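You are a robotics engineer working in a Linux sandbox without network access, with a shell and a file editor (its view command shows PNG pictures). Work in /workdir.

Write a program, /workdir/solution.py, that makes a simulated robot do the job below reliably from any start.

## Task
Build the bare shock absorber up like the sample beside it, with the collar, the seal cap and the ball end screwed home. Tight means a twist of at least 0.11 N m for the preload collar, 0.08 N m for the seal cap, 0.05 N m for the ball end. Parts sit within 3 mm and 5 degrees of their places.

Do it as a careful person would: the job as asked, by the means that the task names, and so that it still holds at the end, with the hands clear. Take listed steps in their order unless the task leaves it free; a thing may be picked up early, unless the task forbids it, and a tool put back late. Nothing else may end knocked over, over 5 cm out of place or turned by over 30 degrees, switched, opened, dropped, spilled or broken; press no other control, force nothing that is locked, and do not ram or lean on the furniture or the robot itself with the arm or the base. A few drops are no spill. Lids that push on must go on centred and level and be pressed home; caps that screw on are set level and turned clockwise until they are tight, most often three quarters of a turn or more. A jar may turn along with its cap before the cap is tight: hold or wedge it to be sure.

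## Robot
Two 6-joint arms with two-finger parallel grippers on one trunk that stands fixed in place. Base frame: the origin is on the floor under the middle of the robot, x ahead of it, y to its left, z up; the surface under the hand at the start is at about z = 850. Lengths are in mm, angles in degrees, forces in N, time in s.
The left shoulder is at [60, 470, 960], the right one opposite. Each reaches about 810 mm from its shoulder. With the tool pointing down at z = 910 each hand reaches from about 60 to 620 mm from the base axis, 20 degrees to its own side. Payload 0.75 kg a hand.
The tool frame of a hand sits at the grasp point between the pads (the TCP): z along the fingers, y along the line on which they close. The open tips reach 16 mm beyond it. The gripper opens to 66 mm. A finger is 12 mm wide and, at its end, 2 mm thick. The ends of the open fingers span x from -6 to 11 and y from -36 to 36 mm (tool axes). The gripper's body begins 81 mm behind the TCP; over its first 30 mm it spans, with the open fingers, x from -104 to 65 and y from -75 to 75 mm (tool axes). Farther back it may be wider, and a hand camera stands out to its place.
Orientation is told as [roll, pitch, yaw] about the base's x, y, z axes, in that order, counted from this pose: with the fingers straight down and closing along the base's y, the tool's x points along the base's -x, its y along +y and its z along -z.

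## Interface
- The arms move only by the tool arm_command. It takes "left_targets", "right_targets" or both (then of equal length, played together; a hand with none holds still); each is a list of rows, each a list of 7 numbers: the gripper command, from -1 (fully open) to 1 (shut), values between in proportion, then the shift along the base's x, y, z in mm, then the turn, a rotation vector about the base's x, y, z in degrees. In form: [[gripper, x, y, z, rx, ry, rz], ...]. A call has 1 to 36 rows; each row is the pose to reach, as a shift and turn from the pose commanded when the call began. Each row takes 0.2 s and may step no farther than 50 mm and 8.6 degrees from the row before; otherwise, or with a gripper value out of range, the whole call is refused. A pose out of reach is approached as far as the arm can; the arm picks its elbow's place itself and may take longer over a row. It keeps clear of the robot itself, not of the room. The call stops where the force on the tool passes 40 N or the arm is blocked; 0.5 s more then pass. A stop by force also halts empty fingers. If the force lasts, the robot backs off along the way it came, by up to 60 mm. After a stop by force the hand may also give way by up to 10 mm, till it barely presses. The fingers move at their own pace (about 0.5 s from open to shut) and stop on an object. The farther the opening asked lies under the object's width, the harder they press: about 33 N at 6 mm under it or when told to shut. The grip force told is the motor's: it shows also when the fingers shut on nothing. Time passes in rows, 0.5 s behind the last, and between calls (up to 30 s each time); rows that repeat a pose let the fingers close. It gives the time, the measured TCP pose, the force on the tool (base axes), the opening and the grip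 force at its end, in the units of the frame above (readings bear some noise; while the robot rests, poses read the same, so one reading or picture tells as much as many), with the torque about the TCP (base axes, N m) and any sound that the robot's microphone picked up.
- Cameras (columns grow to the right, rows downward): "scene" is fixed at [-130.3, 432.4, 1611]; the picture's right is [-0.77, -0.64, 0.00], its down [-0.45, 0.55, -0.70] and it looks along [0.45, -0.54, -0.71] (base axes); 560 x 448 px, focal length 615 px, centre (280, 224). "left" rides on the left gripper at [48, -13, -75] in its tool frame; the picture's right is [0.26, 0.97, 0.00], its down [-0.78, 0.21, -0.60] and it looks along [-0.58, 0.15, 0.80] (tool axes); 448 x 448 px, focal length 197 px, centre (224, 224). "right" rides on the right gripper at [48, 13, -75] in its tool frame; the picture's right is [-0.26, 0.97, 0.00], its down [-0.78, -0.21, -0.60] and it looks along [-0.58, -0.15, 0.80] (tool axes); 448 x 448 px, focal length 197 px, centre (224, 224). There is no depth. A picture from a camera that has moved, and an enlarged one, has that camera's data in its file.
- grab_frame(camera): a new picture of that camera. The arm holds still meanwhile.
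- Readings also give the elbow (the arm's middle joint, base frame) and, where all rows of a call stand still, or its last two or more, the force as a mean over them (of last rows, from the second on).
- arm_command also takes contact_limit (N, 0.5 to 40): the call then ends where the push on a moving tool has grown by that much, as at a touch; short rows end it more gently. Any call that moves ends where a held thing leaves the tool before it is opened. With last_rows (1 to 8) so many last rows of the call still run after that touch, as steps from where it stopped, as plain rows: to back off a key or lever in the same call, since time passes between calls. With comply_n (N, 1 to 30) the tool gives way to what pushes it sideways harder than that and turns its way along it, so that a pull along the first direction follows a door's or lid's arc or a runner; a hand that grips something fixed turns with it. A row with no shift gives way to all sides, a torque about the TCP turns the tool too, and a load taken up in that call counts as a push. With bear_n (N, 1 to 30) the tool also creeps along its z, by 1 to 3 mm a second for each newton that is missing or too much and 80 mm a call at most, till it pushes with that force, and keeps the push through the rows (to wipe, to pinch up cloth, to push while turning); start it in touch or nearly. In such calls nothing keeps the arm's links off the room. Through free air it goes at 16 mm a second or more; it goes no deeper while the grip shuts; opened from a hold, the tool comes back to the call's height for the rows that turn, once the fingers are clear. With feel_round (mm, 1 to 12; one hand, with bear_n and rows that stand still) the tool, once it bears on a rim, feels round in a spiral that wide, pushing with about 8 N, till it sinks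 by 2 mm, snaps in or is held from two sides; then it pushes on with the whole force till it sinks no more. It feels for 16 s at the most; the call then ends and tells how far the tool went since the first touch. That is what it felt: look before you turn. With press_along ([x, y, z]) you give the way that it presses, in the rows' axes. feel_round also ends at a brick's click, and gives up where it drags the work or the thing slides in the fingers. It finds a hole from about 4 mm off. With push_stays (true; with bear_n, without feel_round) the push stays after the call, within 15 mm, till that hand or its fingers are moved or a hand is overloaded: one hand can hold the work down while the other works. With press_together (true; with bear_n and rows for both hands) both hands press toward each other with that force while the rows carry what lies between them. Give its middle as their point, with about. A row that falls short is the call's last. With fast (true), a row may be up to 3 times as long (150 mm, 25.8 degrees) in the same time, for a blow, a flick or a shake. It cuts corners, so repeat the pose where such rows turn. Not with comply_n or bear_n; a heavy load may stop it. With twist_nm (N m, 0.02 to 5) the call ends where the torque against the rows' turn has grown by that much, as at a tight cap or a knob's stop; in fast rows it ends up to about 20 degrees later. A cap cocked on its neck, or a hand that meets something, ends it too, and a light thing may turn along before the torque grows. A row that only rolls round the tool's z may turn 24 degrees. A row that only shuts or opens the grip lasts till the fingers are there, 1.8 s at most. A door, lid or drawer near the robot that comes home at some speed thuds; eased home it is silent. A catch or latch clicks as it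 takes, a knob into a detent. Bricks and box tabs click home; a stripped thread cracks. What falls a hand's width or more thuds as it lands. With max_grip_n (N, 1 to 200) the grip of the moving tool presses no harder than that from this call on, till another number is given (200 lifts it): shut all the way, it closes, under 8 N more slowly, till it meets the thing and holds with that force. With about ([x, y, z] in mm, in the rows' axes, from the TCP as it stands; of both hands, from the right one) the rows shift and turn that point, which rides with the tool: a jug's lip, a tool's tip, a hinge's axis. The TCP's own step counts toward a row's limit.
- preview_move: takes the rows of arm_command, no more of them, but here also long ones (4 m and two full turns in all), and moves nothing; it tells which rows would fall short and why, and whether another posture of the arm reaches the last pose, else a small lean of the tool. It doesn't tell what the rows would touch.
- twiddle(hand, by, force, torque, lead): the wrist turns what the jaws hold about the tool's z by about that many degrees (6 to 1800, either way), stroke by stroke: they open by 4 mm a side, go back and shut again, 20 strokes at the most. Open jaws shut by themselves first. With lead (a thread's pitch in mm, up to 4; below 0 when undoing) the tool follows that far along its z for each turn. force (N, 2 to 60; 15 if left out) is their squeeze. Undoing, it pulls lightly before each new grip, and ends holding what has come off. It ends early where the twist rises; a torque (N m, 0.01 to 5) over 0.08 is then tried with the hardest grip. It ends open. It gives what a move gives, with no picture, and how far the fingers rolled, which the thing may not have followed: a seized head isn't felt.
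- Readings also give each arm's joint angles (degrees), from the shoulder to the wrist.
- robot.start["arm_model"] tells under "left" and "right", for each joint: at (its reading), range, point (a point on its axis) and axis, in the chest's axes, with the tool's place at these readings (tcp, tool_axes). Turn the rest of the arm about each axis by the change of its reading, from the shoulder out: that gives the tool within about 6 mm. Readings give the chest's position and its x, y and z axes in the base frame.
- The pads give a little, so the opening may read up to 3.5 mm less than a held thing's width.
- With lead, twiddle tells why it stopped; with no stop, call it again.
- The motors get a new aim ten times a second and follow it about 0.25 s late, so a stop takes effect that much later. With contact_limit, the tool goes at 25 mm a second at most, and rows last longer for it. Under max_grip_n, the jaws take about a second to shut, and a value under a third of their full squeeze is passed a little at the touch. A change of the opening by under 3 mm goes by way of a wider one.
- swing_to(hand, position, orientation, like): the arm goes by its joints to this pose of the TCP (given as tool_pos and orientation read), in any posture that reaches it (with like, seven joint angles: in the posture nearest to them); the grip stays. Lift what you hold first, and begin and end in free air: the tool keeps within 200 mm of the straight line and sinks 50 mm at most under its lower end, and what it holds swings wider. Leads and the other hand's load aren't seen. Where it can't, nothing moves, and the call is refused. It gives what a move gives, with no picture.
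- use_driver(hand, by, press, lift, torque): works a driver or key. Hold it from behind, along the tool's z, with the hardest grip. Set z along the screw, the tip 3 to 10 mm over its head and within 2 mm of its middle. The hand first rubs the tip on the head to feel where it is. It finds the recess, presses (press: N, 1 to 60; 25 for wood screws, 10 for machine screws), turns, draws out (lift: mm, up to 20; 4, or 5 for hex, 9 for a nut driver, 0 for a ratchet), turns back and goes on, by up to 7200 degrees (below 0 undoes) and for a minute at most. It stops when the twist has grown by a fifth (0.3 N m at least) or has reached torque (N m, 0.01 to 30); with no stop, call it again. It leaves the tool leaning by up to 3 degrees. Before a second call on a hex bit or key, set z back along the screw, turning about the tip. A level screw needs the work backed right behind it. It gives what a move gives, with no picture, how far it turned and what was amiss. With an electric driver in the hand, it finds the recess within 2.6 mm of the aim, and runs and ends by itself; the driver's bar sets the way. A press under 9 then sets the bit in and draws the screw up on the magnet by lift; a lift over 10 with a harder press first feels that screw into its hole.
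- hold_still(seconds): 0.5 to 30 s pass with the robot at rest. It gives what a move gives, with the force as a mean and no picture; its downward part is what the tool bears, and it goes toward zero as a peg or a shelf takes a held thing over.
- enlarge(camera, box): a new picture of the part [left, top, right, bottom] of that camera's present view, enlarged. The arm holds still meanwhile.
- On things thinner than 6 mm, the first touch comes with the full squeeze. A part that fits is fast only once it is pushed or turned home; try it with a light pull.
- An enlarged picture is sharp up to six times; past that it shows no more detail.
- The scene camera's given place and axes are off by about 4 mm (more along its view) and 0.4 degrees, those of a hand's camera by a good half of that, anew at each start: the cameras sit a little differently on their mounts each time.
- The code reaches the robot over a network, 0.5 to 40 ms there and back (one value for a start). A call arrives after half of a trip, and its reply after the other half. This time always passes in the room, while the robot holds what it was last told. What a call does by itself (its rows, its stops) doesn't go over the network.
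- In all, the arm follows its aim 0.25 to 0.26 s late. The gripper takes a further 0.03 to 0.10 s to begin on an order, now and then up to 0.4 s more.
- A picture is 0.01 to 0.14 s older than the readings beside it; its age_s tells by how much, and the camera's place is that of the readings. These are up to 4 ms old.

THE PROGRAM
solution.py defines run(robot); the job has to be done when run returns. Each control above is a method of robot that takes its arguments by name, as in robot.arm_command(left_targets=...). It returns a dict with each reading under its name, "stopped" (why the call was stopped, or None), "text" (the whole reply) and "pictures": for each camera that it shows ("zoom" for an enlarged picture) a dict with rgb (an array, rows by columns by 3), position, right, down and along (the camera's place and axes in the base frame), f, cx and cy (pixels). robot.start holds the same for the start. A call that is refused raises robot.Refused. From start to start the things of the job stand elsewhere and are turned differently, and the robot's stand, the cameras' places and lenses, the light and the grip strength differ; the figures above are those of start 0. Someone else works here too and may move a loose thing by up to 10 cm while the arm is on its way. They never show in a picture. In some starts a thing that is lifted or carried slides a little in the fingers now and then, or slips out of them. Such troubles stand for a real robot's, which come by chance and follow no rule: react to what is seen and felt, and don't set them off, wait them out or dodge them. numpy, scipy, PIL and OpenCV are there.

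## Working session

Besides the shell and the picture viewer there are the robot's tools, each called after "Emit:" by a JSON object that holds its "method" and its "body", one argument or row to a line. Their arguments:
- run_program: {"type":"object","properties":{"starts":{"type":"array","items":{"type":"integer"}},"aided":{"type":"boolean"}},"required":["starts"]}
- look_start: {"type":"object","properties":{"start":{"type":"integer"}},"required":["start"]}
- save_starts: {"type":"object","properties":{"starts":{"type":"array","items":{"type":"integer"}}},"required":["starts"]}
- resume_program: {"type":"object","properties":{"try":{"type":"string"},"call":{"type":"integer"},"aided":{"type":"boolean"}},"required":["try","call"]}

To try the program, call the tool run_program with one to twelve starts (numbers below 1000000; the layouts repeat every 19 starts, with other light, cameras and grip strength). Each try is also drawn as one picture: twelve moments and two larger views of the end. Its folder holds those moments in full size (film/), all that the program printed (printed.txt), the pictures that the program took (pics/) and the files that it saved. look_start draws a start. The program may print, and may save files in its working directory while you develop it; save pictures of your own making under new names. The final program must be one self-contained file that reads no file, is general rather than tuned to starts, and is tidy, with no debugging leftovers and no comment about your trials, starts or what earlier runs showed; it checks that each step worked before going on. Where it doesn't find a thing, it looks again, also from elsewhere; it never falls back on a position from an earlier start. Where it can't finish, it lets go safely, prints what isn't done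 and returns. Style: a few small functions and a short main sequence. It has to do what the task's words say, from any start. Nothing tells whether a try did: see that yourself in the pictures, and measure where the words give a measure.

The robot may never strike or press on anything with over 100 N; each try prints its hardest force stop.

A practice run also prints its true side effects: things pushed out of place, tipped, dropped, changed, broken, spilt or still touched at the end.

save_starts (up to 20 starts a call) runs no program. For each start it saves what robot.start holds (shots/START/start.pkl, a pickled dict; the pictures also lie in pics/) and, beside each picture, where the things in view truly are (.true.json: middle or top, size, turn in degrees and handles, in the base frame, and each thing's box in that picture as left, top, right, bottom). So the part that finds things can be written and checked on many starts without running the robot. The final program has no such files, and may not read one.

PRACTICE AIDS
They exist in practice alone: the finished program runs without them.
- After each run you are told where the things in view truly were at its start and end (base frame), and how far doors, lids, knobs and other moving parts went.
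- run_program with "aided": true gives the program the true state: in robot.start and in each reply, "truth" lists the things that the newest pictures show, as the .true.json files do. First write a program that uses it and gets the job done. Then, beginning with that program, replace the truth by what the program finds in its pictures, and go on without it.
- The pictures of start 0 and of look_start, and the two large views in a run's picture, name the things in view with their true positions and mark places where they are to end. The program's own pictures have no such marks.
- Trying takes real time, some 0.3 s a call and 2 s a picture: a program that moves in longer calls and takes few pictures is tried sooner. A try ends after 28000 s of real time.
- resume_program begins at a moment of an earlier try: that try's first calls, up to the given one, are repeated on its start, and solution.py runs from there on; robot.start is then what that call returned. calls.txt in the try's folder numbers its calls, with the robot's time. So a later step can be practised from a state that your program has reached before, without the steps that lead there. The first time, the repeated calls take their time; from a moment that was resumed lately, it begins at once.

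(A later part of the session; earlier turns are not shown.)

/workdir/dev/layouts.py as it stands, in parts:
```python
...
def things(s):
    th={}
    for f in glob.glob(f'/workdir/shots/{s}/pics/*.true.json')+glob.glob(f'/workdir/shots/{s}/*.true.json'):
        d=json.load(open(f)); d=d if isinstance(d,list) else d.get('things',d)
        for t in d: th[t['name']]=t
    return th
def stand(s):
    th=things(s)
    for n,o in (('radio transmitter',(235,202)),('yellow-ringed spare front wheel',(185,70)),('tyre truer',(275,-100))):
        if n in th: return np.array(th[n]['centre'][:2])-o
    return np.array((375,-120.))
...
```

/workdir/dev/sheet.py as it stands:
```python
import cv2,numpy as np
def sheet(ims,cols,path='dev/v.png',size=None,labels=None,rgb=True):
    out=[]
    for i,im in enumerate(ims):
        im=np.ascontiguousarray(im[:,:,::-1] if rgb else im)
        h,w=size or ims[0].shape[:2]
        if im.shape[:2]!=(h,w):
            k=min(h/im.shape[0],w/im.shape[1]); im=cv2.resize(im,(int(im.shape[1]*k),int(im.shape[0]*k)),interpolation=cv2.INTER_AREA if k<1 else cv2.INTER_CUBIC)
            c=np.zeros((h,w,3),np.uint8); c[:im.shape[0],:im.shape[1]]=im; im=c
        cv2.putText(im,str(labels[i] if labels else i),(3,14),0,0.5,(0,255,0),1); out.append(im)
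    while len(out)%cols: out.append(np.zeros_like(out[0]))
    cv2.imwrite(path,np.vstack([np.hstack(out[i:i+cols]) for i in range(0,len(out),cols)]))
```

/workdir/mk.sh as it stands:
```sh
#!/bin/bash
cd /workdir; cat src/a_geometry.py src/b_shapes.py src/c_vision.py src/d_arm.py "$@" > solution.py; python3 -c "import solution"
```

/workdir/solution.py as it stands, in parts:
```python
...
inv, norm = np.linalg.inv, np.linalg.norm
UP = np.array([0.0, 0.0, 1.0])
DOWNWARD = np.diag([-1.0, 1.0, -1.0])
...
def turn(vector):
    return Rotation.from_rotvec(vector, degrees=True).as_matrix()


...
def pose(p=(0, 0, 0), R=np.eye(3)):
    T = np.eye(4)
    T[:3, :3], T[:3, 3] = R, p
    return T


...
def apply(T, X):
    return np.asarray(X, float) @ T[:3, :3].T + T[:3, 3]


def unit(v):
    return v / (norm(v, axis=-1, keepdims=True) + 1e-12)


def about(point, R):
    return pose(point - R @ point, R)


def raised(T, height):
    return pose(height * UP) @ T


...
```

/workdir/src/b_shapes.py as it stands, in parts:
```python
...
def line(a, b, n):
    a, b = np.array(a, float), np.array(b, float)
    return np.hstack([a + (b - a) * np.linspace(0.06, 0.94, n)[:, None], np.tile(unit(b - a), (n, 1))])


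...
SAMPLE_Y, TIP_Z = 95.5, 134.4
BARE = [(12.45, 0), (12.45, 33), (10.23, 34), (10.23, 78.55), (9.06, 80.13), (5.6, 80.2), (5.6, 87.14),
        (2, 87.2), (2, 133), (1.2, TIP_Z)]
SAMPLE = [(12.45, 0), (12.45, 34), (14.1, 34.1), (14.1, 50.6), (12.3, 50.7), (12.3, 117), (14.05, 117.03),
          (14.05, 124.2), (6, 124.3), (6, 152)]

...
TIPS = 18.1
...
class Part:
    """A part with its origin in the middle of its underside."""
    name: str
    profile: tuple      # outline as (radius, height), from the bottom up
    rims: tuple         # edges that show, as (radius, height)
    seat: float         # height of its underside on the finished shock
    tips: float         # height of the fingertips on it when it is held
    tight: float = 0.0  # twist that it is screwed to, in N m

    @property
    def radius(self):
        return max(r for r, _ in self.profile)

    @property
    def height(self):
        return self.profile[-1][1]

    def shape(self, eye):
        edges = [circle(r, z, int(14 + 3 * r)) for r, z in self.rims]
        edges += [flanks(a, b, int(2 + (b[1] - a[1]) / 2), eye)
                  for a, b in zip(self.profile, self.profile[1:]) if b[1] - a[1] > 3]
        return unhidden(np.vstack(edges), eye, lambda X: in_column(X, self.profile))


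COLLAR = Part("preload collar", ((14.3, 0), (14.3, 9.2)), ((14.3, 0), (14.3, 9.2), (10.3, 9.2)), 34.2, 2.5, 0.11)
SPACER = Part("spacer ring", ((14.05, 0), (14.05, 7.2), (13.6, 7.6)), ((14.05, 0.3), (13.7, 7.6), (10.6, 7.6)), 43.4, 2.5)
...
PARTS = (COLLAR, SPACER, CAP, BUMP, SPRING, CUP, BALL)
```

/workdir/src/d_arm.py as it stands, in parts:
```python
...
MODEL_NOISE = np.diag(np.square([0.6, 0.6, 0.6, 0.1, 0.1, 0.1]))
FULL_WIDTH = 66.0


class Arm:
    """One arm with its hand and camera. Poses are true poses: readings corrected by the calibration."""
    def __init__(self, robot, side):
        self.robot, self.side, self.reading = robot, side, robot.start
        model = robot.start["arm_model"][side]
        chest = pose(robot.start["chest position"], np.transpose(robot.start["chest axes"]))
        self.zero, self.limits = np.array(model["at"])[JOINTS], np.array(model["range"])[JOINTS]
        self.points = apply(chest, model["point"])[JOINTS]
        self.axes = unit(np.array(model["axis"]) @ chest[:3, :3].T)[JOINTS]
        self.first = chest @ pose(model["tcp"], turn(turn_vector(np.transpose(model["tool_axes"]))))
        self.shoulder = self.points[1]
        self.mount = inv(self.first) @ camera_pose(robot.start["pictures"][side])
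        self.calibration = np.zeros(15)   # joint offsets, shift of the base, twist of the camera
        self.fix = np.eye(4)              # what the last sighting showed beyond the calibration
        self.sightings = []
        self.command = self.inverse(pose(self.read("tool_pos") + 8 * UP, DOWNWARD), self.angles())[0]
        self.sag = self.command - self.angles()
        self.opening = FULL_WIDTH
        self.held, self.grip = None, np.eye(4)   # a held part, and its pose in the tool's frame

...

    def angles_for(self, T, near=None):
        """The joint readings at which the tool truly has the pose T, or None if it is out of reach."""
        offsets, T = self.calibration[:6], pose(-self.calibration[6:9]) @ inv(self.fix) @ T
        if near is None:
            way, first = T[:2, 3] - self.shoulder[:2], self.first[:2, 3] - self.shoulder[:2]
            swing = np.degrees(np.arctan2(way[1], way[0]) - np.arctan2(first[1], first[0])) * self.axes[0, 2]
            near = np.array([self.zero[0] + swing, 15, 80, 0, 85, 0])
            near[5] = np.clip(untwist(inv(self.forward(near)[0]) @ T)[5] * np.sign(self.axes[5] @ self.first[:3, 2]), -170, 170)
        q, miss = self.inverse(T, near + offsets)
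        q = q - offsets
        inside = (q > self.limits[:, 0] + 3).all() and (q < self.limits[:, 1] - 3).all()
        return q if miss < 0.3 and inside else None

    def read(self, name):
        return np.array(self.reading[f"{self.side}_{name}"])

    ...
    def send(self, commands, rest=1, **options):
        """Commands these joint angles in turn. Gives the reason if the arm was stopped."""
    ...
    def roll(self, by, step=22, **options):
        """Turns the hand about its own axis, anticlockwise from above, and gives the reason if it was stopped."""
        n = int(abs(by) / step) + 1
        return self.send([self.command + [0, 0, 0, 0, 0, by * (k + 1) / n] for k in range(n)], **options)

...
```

View /workdir/dev/v.png

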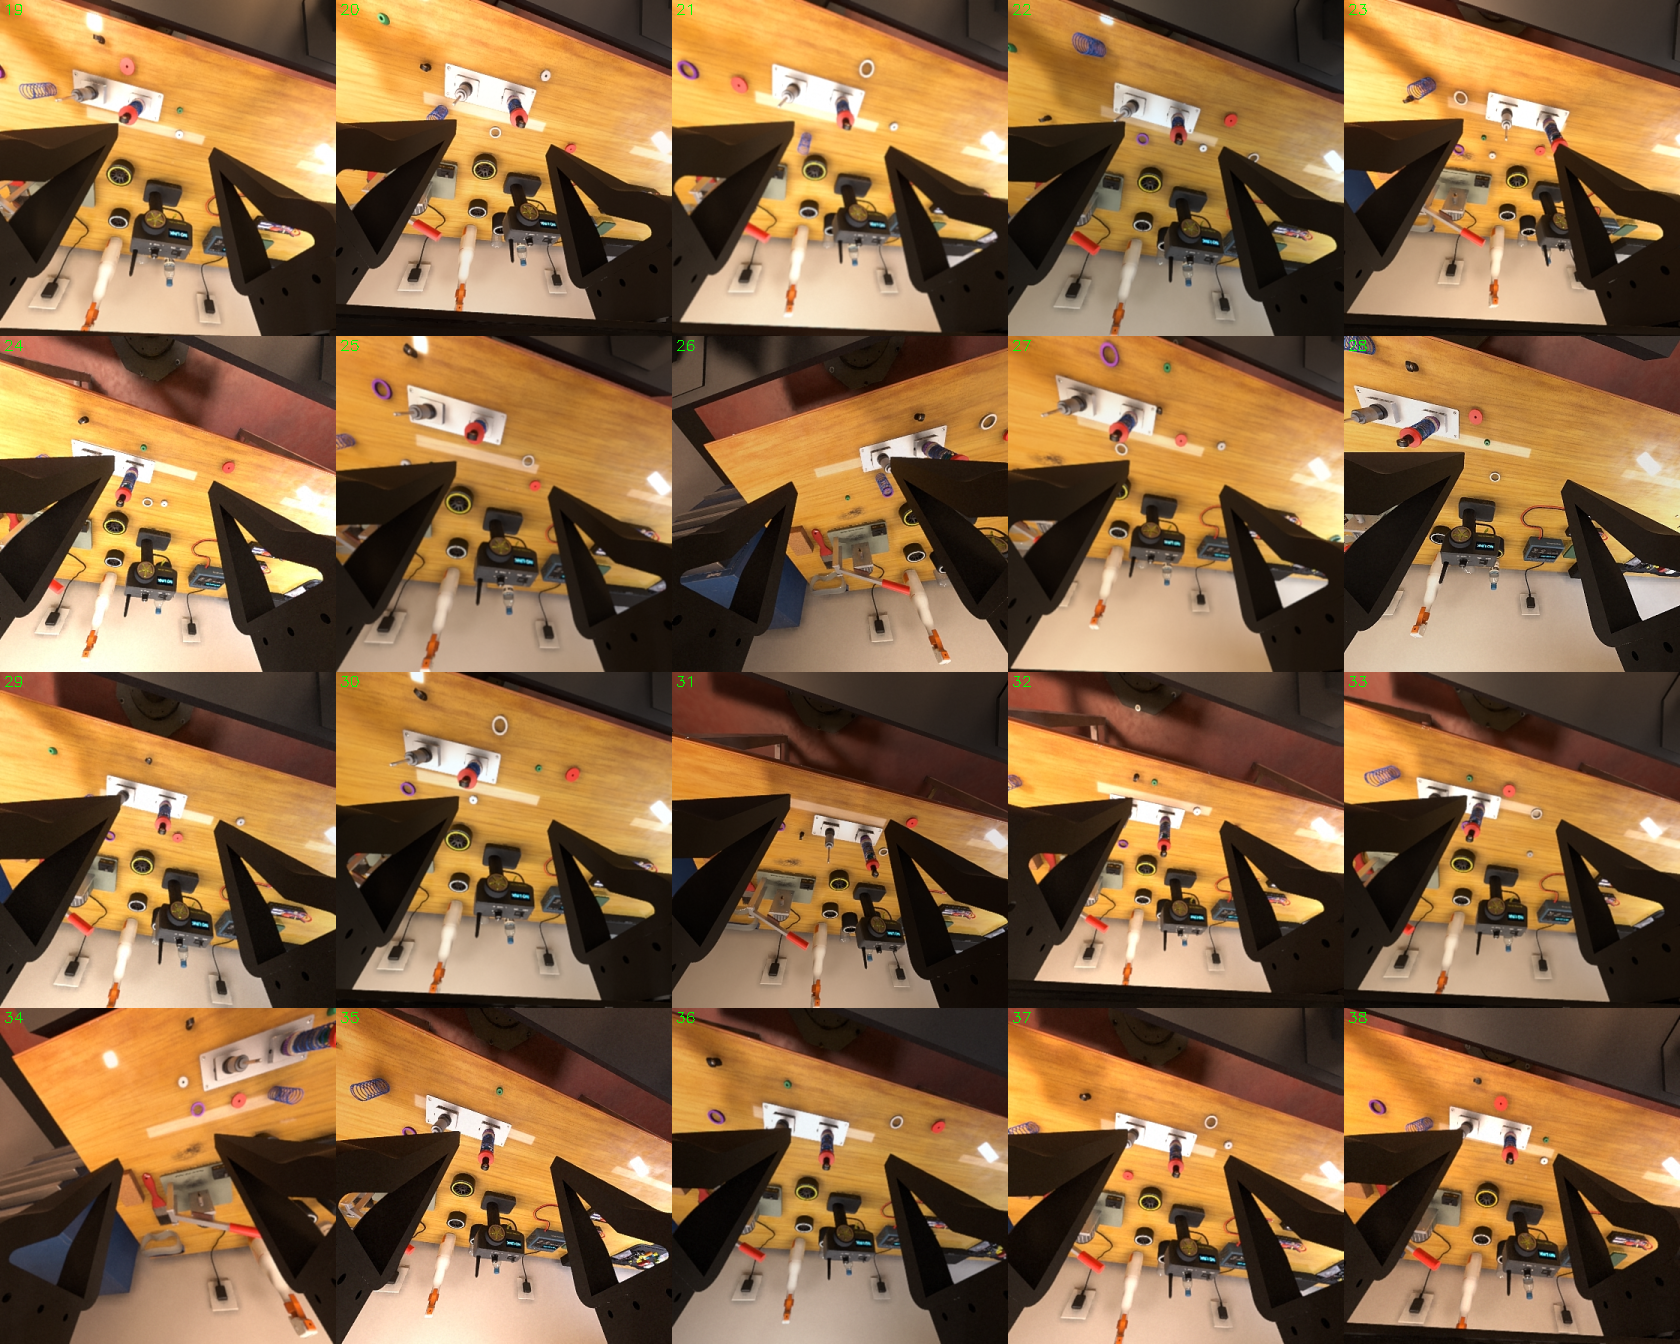

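```bash
cd /workdir; cat > dev/col.py <<'E'
import sys,pickle,json,cv2,numpy as np; sys.path.insert(0,'dev')
from sheet import sheet
from layouts import names
crops={n:[] for n in names}
for s in range(39):
    st=pickle.load(open(f'shots/{s}/start.pkl','rb'))
    for c in('left','right'):
        im=st['pictures'][c]['rgb']
        for t in json.load(open(f'shots/{s}/pics/000_{c}.true.json'))['things']:
            if t['name'] in names and 'box' in t:
                l,u,r,b=t['box']; x,y=(l+r)//2,(u+b)//2; h=max(r-l,b-u)//2+8
                if min(x,y)>h and max(x,y)<448-h: crops[t['name']].append((s,im[y-h:y+h,x-h:x+h]))
ims=[];labs=[]
for n in names:
    k=np.linspace(0,len(crops[n])-1,18).astype(int)
    ims+=[crops[n][i][1] for i in k]; labs+=[crops[n][i][0] for i in k]
sheet(ims,18,size=(96,96),labels=labs)
E
python3 dev/col.py
```

```text
(no output)
```

View /workdir/dev/v.png

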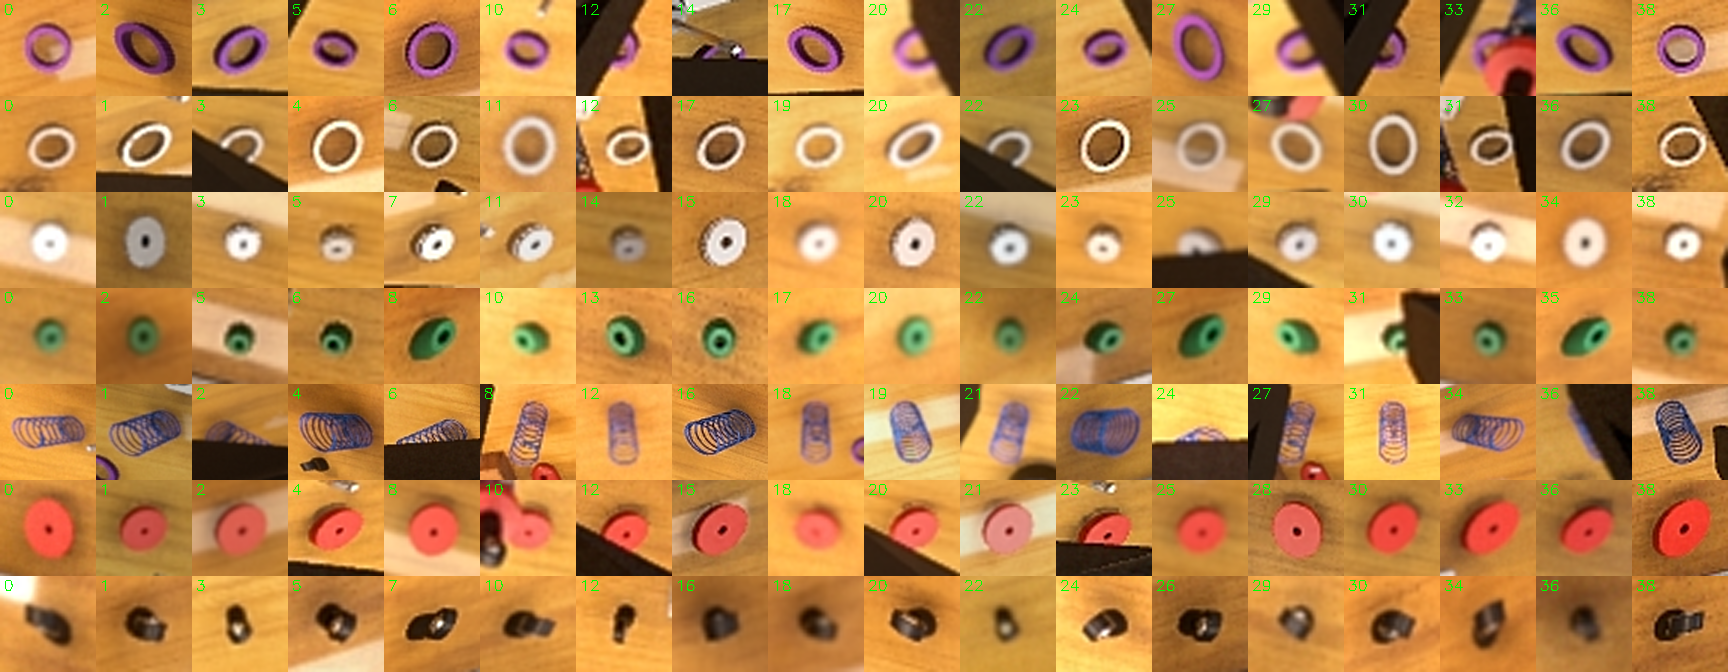

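```bash
cd /workdir; python3 - <<'E'
s=open('src/b_shapes.py').read()
s=s.replace("    tips: float         # height of the fingertips on it when it is held\n","    hold: float         # height on it at which the pads take it\n")
a=s.index('COLLAR = Part'); b=s.index('PARTS = ')
s=s[:a]+'''COLLAR = Part("preload collar", ((14.3, 0), (14.3, 9.2)), ((14.3, 0), (14.3, 9.2), (10.6, 9.2)), 34.2, 5.8, 0.11)
SPACER = Part("spacer ring", ((14.05, 0), (14.05, 7.2), (13.6, 7.6)), ((14.05, 0.3), (13.7, 7.6), (10.6, 7.6)), 43.4, 5.0)
CAP = Part("seal cap", ((9.7, 0), (9.7, 9.5), (8.8, 11.4)), ((9.7, 0), (8.8, 11.4), (2.6, 11.4)), 80.1, 6.0, 0.08)
BUMP = Part("bump stop", ((6.85, 0), (7, 5.7), (5, 10.8)), ((6.85, 0), (5, 10.8), (2.4, 10.8)), 91.5, 5.2)
SPRING = Part("shock spring", ((12.4, 0), (12.4, 65)), ((12.4, 0), (12.4, 65)), 51.0, 48.0)
CUP = Part("spring cup", ((10, 0), (10, 4.5), (14.05, 4.6), (14.05, 11.7)), ((14.05, 4.6), (14.05, 11.7), (2.6, 11.7)), 112.5, 7.5)
BALL = Part("ball end", ((6, 0), (6, 12), (7.4, 21), (4, 28)), ((6, 0),), 124.2, 7.0, 0.05)
'''+s[b:]
open('src/b_shapes.py','w').write(s)
s=open('src/d_arm.py').read()
s=s.replace('self.read("tool_pos") + 8 * UP','self.read("tool_pos") + 6 * UP')
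s=s.replace('''        if near is None:
            way, first''','''        if norm(apply(T, self.wrist) - self.shoulder) > REACH:
            return None
        if near is None:
            way, first''')
s=s.replace('''        self.shoulder = self.points[1]
''','''        self.shoulder, self.wrist = self.points[1], apply(inv(self.first), self.points[4])
''')
s=s.replace("FULL_WIDTH = 66.0","FULL_WIDTH = 66.0\nREACH = 597.0   # from shoulder to wrist, with the elbow still bent")
s=s.replace('''        return self.send([self.command + [0, 0, 0, 0, 0, by * (k + 1) / n] for k in range(n)], **options)''','''        each = np.array([0, 0, 0, 0, 0, np.sign(self.axes[5, 2]) * by / n])
        return self.send([self.command + each * (k + 1) for k in range(n)], **options)''')
open('src/d_arm.py','w').write(s)
E
cat > src/e_plan.py <<'E'
# ---------------------------------------------------------------- planning grasps

CARRY_HEIGHT = 172.0   # over the table: clear of the sample
HAND_BOXES = np.array([[-35, 0, -112, 35, 76, -77], [30, 0, -105, 68, 28, -60], [-115, 0, -160, -30, 28, -90],
                       [-35, 0, -220, 35, 35, -110]], float)
FINGER_BOXES = np.array([[-6, 0, 8, 12, 8, TIPS], [-11, 0, -7, 17, 15, 8], [-17, 0, -27, 23, 25, -7],
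                         [-26, 0, -77, 26, 30, -27]], float)


def hand_boxes(opening):
    """One half of the hand, as low and high corners in the tool's frame."""
    return np.vstack([HAND_BOXES, FINGER_BOXES + np.array([0, 1, 0] * 2) * opening / 2])


def corners(boxes):
    return np.array([[b[i], s * b[4], b[k]] for b in boxes for i in (0, 3) for s in (-1, 1) for k in (2, 5)])


def clearance(T, opening, balls):
    """How far the hand stays from obstacles that are given as rows of [centre, radius]."""
    X, boxes = apply(inv(T), balls[:, :3])[:, None], hand_boxes(opening)
    X[..., 1] = abs(X[..., 1])
    outside = np.maximum(boxes[:, :3] - X, X - boxes[:, 3:])
    return (norm(np.maximum(outside, 0), axis=2) + np.minimum(outside.max(2), 0) - balls[:, 3:]).min()


def column_balls(P, profile):
    r, z = np.transpose(profile)
    heights = np.linspace(min(r[0], z[-1]) / 2, z[-1] - min(r[-1], z[-1]) / 2, int(z[-1] / 6) + 1)
    return np.c_[apply(P, heights[:, None] * UP), np.interp(heights, z, r)]


def stand_balls(S):
    rim = [line([s * 27, -45, 2], [s * 27, 140, 2], 24) for s in (-1, 1)]
    rim += [line([-30, y, 2], [30, y, 2], 8) for y in (-42, 137)]
    rim += [line([s * 15, y - 22, 19], [s * 15, y + 22, 19], 6) for s in (-1, 1) for y in (0, SAMPLE_Y)]
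    X = apply(S, np.vstack(rim)[:, :3])
    return np.vstack([np.c_[X, np.full(len(X), 3.0)], column_balls(S @ pose([0, SAMPLE_Y, 0]), SAMPLE)])


def grip_for(part, lean):
    """The part's pose in the tool's frame when the hand leans by so much about the closing line."""
    R = turn([0, -lean, 0]) @ DOWNWARD
    pad = np.array([min(abs(lean) / 6, 3.0), 0, TIPS - 3])
    T = pose(part.hold * UP - R @ pad, R)
    lowest = apply(T, [[-1.6, 0, TIPS], [8.2, 0, TIPS]])[:, 2].min()
    return inv(raised(T, max(0, 2.0 - lowest)))


def holding(P, yaw, grip):
    """The tool's pose when a part that is held with this grip is at P, turned about its axis by yaw."""
    return P @ pose(R=turn(yaw * UP)) @ inv(grip)


def within_reach(arm, T):
    """T, leaning outwards about the fingertips as little as the arm needs; None if that does not help."""
    tips = apply(T, [0, 0, TIPS])
    axis = unit(np.cross(tips - arm.shoulder, UP))
    for lean in range(0, 46, 3):
        leaning = about(tips, turn(lean * axis)) @ T
        if arm.angles_for(leaning, spare=4) is not None:
            return leaning
E
cat > dev/plan_test.py <<'E'
import sys,pickle,time; sys.path.insert(0,'/workdir'); sys.path.insert(0,'/workdir/dev')
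from solution import *
import layouts
class R: pass
r=R(); r.start=pickle.load(open('shots/0/start.pkl','rb'))
for side in('left','right'):
    a=Arm(r,side); print(a.wrist,a.shoulder,a.axes[5],a.first[:3,2])
E
sed -i 's/def angles_for(self, T, near=None):/def angles_for(self, T, near=None, spare=0):/; s/self.shoulder) > REACH:/self.shoulder) > REACH - spare:/; s/self.limits\[:, 0\] + 3).all() and (q < self.limits\[:, 1\] - 3)/self.limits[:, 0] + 3 + spare).all() and (q < self.limits[:, 1] - 3 - spare)/' src/d_arm.py
sed -i 's#src/d_arm.py#src/d_arm.py src/e_plan.py#' mk.sh; ./mk.sh; python3 dev/plan_test.py
```

```text
[-4.74810642e-02  1.97531525e-02 -1.99739449e+02] [ 60.  470.1 960. ] [ 0.01359991 -0.0150999   0.9997935 ] [-0.01277898  0.01511781 -0.99980406]
[-1.25325819e-01  2.92067560e-02 -1.99650553e+02] [  60.  -469.9  960. ] [-0.01220057 -0.01890089 -0.99974692] [-0.01139421 -0.01888336 -0.99975677]
```

```bash
cd /workdir; python3 - <<'E'
s=open('src/e_plan.py').read()
s=s[:s.index('def within_reach')]+'''def within_reach(arm, T, pivot=(0, 0, TIPS)):
    """T, leaning outwards about the pivot (tool frame) as little as the arm needs."""
    point = apply(T, pivot)
    axis = unit(np.cross(point - arm.shoulder, UP))
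    for lean in range(0, 50, 2):
        leaning = about(point, turn(lean * axis)) @ T
        if norm(apply(leaning, arm.wrist) - arm.shoulder) < REACH - 1:
            break
    return leaning


def strain(arm, T, opening, room, least=4.0):
    """How awkward the pose is in the room, which is (obstacles, table height, far end of the free bench)."""
    balls, table, far = room
    twisted = np.degrees(np.arccos(unit(T[:2, 0]) @ unit(arm.shoulder[:2] - apply(T, arm.wrist)[:2])))
    if norm(apply(T, arm.wrist) - arm.shoulder) > REACH - 4 or twisted > 162:
        return np.inf
    X = apply(T, corners(hand_boxes(opening)))
    gap = min(clearance(T, opening, balls), X[:8 * len(HAND_BOXES), 2].min() - table)
    return np.inf if gap < least else max(0, 20 - gap) ** 2 / 40 + max(0, X[:, 0].max() - far) / 6 + (twisted / 120) ** 2


def best_yaw(arm, places, grip, opening, room):
    """The cost and yaw of the easiest way to hold a part at each of these places."""
    options = [(sum(strain(arm, holding(P, yaw, grip), opening, room) for P in places) / len(places), yaw)
               for yaw in range(-180, 180, 10)]
    for cost, yaw in sorted(options):
        if cost < np.inf and all(arm.angles_for(holding(P, yaw, grip), spare=3) is not None for P in places):
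            return cost, yaw
    return np.inf, 0
'''
open('src/e_plan.py','w').write(s)
s=open('src/b_shapes.py').read()
s=s.replace("(14.05, 124.2), (6, 124.3), (6, 152)]","(14.05, 124.2), (6, 124.3), (6, 138), (7.4, 145), (6, 152)]")
open('src/b_shapes.py','w').write(s)
E
cat > dev/plan_test.py <<'E'
import sys,pickle,time; sys.path.insert(0,'/workdir'); sys.path.insert(0,'/workdir/dev')
from solution import *
import layouts
class R: pass
def clutter(S):
    b=[]
    for (x0,x1,y0,y1,z) in ((197,273,135,270,200),(178,200,150,202,180),(198,350,-195,-5,180),(150,220,35,105,35),(160,270,-326,-264,30)):
        for x in np.arange(x0,x0+30,10):
            for y in np.arange(y0,y1+1,8):
                for zz in np.arange(z,0,-10): b.append([x+S[0,3],y+S[1,3],850+zz,0])
    return np.array(b,float)
for s in range(19):
    r=R(); r.start=pickle.load(open(f'shots/{s}/start.pkl','rb')); arms=[Arm(r,x) for x in('left','right')]
    th=layouts.things(s); S=pose([*((325,-270) if s==15 else layouts.stand(s)),850]); t0=time.time()
    places={p:pose([*th[p.name]['centre'][:2],850]) for p in PARTS}; far=max(P[0,3] for P in places.values())+25; out=[]; C=clutter(S)
    for i,part in enumerate(PARTS):
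        P=places.pop(part); others=[stand_balls(S)]+[column_balls(Q,p.profile) for p,Q in places.items()]
        build=[column_balls(S,BARE)]+[column_balls(raised(S,p.seat),p.profile) for p in PARTS[:i]]
        shaft=np.array([[*S[:2,3],850+z,-5] for z in range(90,136,5)])
        room=(np.vstack(others+build),850,far); mroom=(np.vstack(others+[shaft]),850,far); opening=2*part.radius+16
        entry={COLLAR:84,SPACER:84,SPRING:95}.get(part,138); res=[]
        for arm in arms:
            for lean in (0,8,-8,16,-16,24,-24,32,-32):
                g=grip_for(part,lean); c1,y1=best_yaw(arm,[P],g,opening,room)
                if c1<np.inf:
                    c2,y2=best_yaw(arm,[raised(S,entry),raised(S,part.seat+4)],g,opening-7,mroom)
                    res.append((c1+c2+(lean/10)**2,c1+(lean/10)**2,arm.side[0],lean,y1,y2,clearance(holding(P,y1,g),opening,room[0]),clearance(holding(P,y1,g),opening,C)))
        b=min(res) if res else None
        out.append('NONE' if b is None else 'relay %.0f'%min(x[1] for x in res) if b[0]==np.inf else '%s%+3d c%2.0f g%2.0f k%3.0f'%(b[2],b[3],b[0],min(b[6],99),b[7]))
    print('%2d'%s,' | '.join(out),'%.1fs'%(time.time()-t0))
E
./mk.sh; python3 dev/plan_test.py
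```

```text
 0 r +8 c 3 g50 k103 | r -8 c 8 g26 k 27 | l +0 c 0 g16 k 49 | l +8 c 1 g17 k 91 | r +8 c 1 g43 k103 | l-16 c 6 g10 k173 | l +0 c 1 g16 k171 2.0s
 1 l-16 c 9 g18 k 28 | l -8 c 6 g18 k 10 | l +8 c 2 g13 k133 | l +0 c 0 g29 k179 | l +0 c 0 g22 k 55 | l -8 c 2 g67 k 53 | l-16 c 3 g19 k125 2.9s
 2 l +8 c 3 g36 k100 | l +8 c 3 g12 k143 | l +0 c 0 g51 k 58 | l +8 c 1 g30 k176 | l +0 c 9 g19 k 31 | l +0 c 0 g22 k 93 | l +0 c 0 g90 k210 2.7s
 3 l -8 c11 g11 k 49 | l -8 c 2 g76 k 93 | l -8 c 4 g14 k 60 | l+16 c 3 g59 k151 | l +0 c 0 g22 k190 | l +0 c 0 g34 k 90 | l-16 c 8 g86 k 65 2.5s
 4 l-16 c 9 g21 k 27 | l +0 c 0 g21 k122 | l-16 c 7 g20 k 21 | l -8 c 1 g18 k 43 | l +0 c 0 g48 k132 | l +0 c 5 g10 k 15 | l+16 c 3 g94 k107 2.7s
 5 l+24 c13 g16 k -0 | l +8 c 3 g18 k 12 | l+16 c 3 g41 k 35 | l-24 c 9 g14 k188 | r+24 c 6 g54 k 95 | l+16 c 3 g99 k181 | l+16 c 3 g20 k183 1.8s
 6 l -8 c 3 g20 k119 | l +0 c 1 g39 k 49 | l-16 c 7 g15 k 35 | l-16 c 6 g20 k 37 | l-16 c 5 g75 k 50 | l-16 c 5 g69 k 43 | l -8 c 1 g17 k178 2.9s
 7 r +8 c20 g 5 k  8 | r+24 c 6 g25 k126 | r +0 c 8 g 8 k 40 | r-16 c 6 g24 k 63 | r +0 c 1 g18 k 73 | relay 0 | r-16 c 6 g 8 k171 1.9s
 8 l -8 c 3 g23 k177 | l -8 c 5 g14 k 15 | l +0 c 0 g47 k 76 | l +0 c 0 g18 k175 | r-16 c 8 g99 k 35 | l +0 c 0 g21 k 63 | l-24 c13 g 6 k134 2.1s
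 9 l -8 c10 g16 k  5 | l -8 c 8 g58 k 16 | l +0 c 6 g 8 k 47 | l +0 c 1 g25 k 69 | l +0 c 0 g20 k193 | l +8 c 2 g14 k113 | l -8 c 2 g17 k176 2.6s
10 l-16 c10 g15 k 24 | l +0 c 1 g21 k 62 | l +0 c 0 g93 k 81 | l +8 c 1 g38 k170 | l +8 c 1 g23 k 61 | l +0 c 2 g23 k 23 | l -8 c 1 g24 k176 2.3s
11 r -8 c10 g21 k 60 | l -8 c 2 g15 k174 | l +8 c12 g13 k 21 | l +0 c 0 g25 k 94 | r +8 c 2 g99 k 85 | l +0 c 0 g99 k109 | r +8 c 1 g17 k174 2.1s
12 l +8 c 4 g14 k 99 | l +8 c 2 g15 k 55 | l-16 c 7 g18 k 33 | l +0 c 0 g31 k140 | l+32 c10 g86 k123 | l +0 c 0 g36 k126 | l +0 c 6 g 8 k 90 2.4s
13 l-16 c 9 g26 k 28 | l-24 c12 g17 k 35 | l +8 c 2 g14 k124 | l +0 c 2 g11 k160 | l+32 c10 g99 k144 | l +0 c 0 g99 k 87 | l +8 c 1 g18 k171 1.6s
14 l +8 c10 g 6 k 36 | l +8 c 1 g36 k 92 | l-16 c 8 g92 k 32 | r +8 c 7 g 5 k136 | r +8 c 1 g32 k140 | l+16 c 5 g12 k144 | r +8 c 3 g15 k 63 1.8s
15 r -8 c 9 g14 k 78 | r -8 c 2 g15 k171 | r -8 c 1 g19 k112 | r-16 c 3 g20 k129 | r +0 c12 g10 k 38 | r +8 c17 g 5 k 40 | r +0 c 1 g17 k170 2.7s
16 r +0 c 3 g26 k 53 | l +8 c 1 g99 k 61 | l+16 c 8 g14 k 12 | r +8 c 1 g20 k175 | r +8 c 1 g53 k127 | r-16 c 9 g20 k 31 | r +8 c 1 g94 k161 1.9s
17 r +0 c 2 g40 k 81 | l +8 c 1 g45 k139 | l+16 c13 g12 k  1 | r +8 c 2 g17 k165 | r -8 c 3 g23 k 68 | l+16 c 3 g99 k191 | r +8 c 1 g25 k191 2.2s
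18 l+32 c16 g13 k 21 | l +0 c 1 g16 k128 | l +0 c 0 g31 k 87 | l +0 c 4 g13 k 19 | l+32 c10 g74 k 88 | l-16 c 8 g25 k 22 | l +0 c 0 g20 k160 2.4s
```

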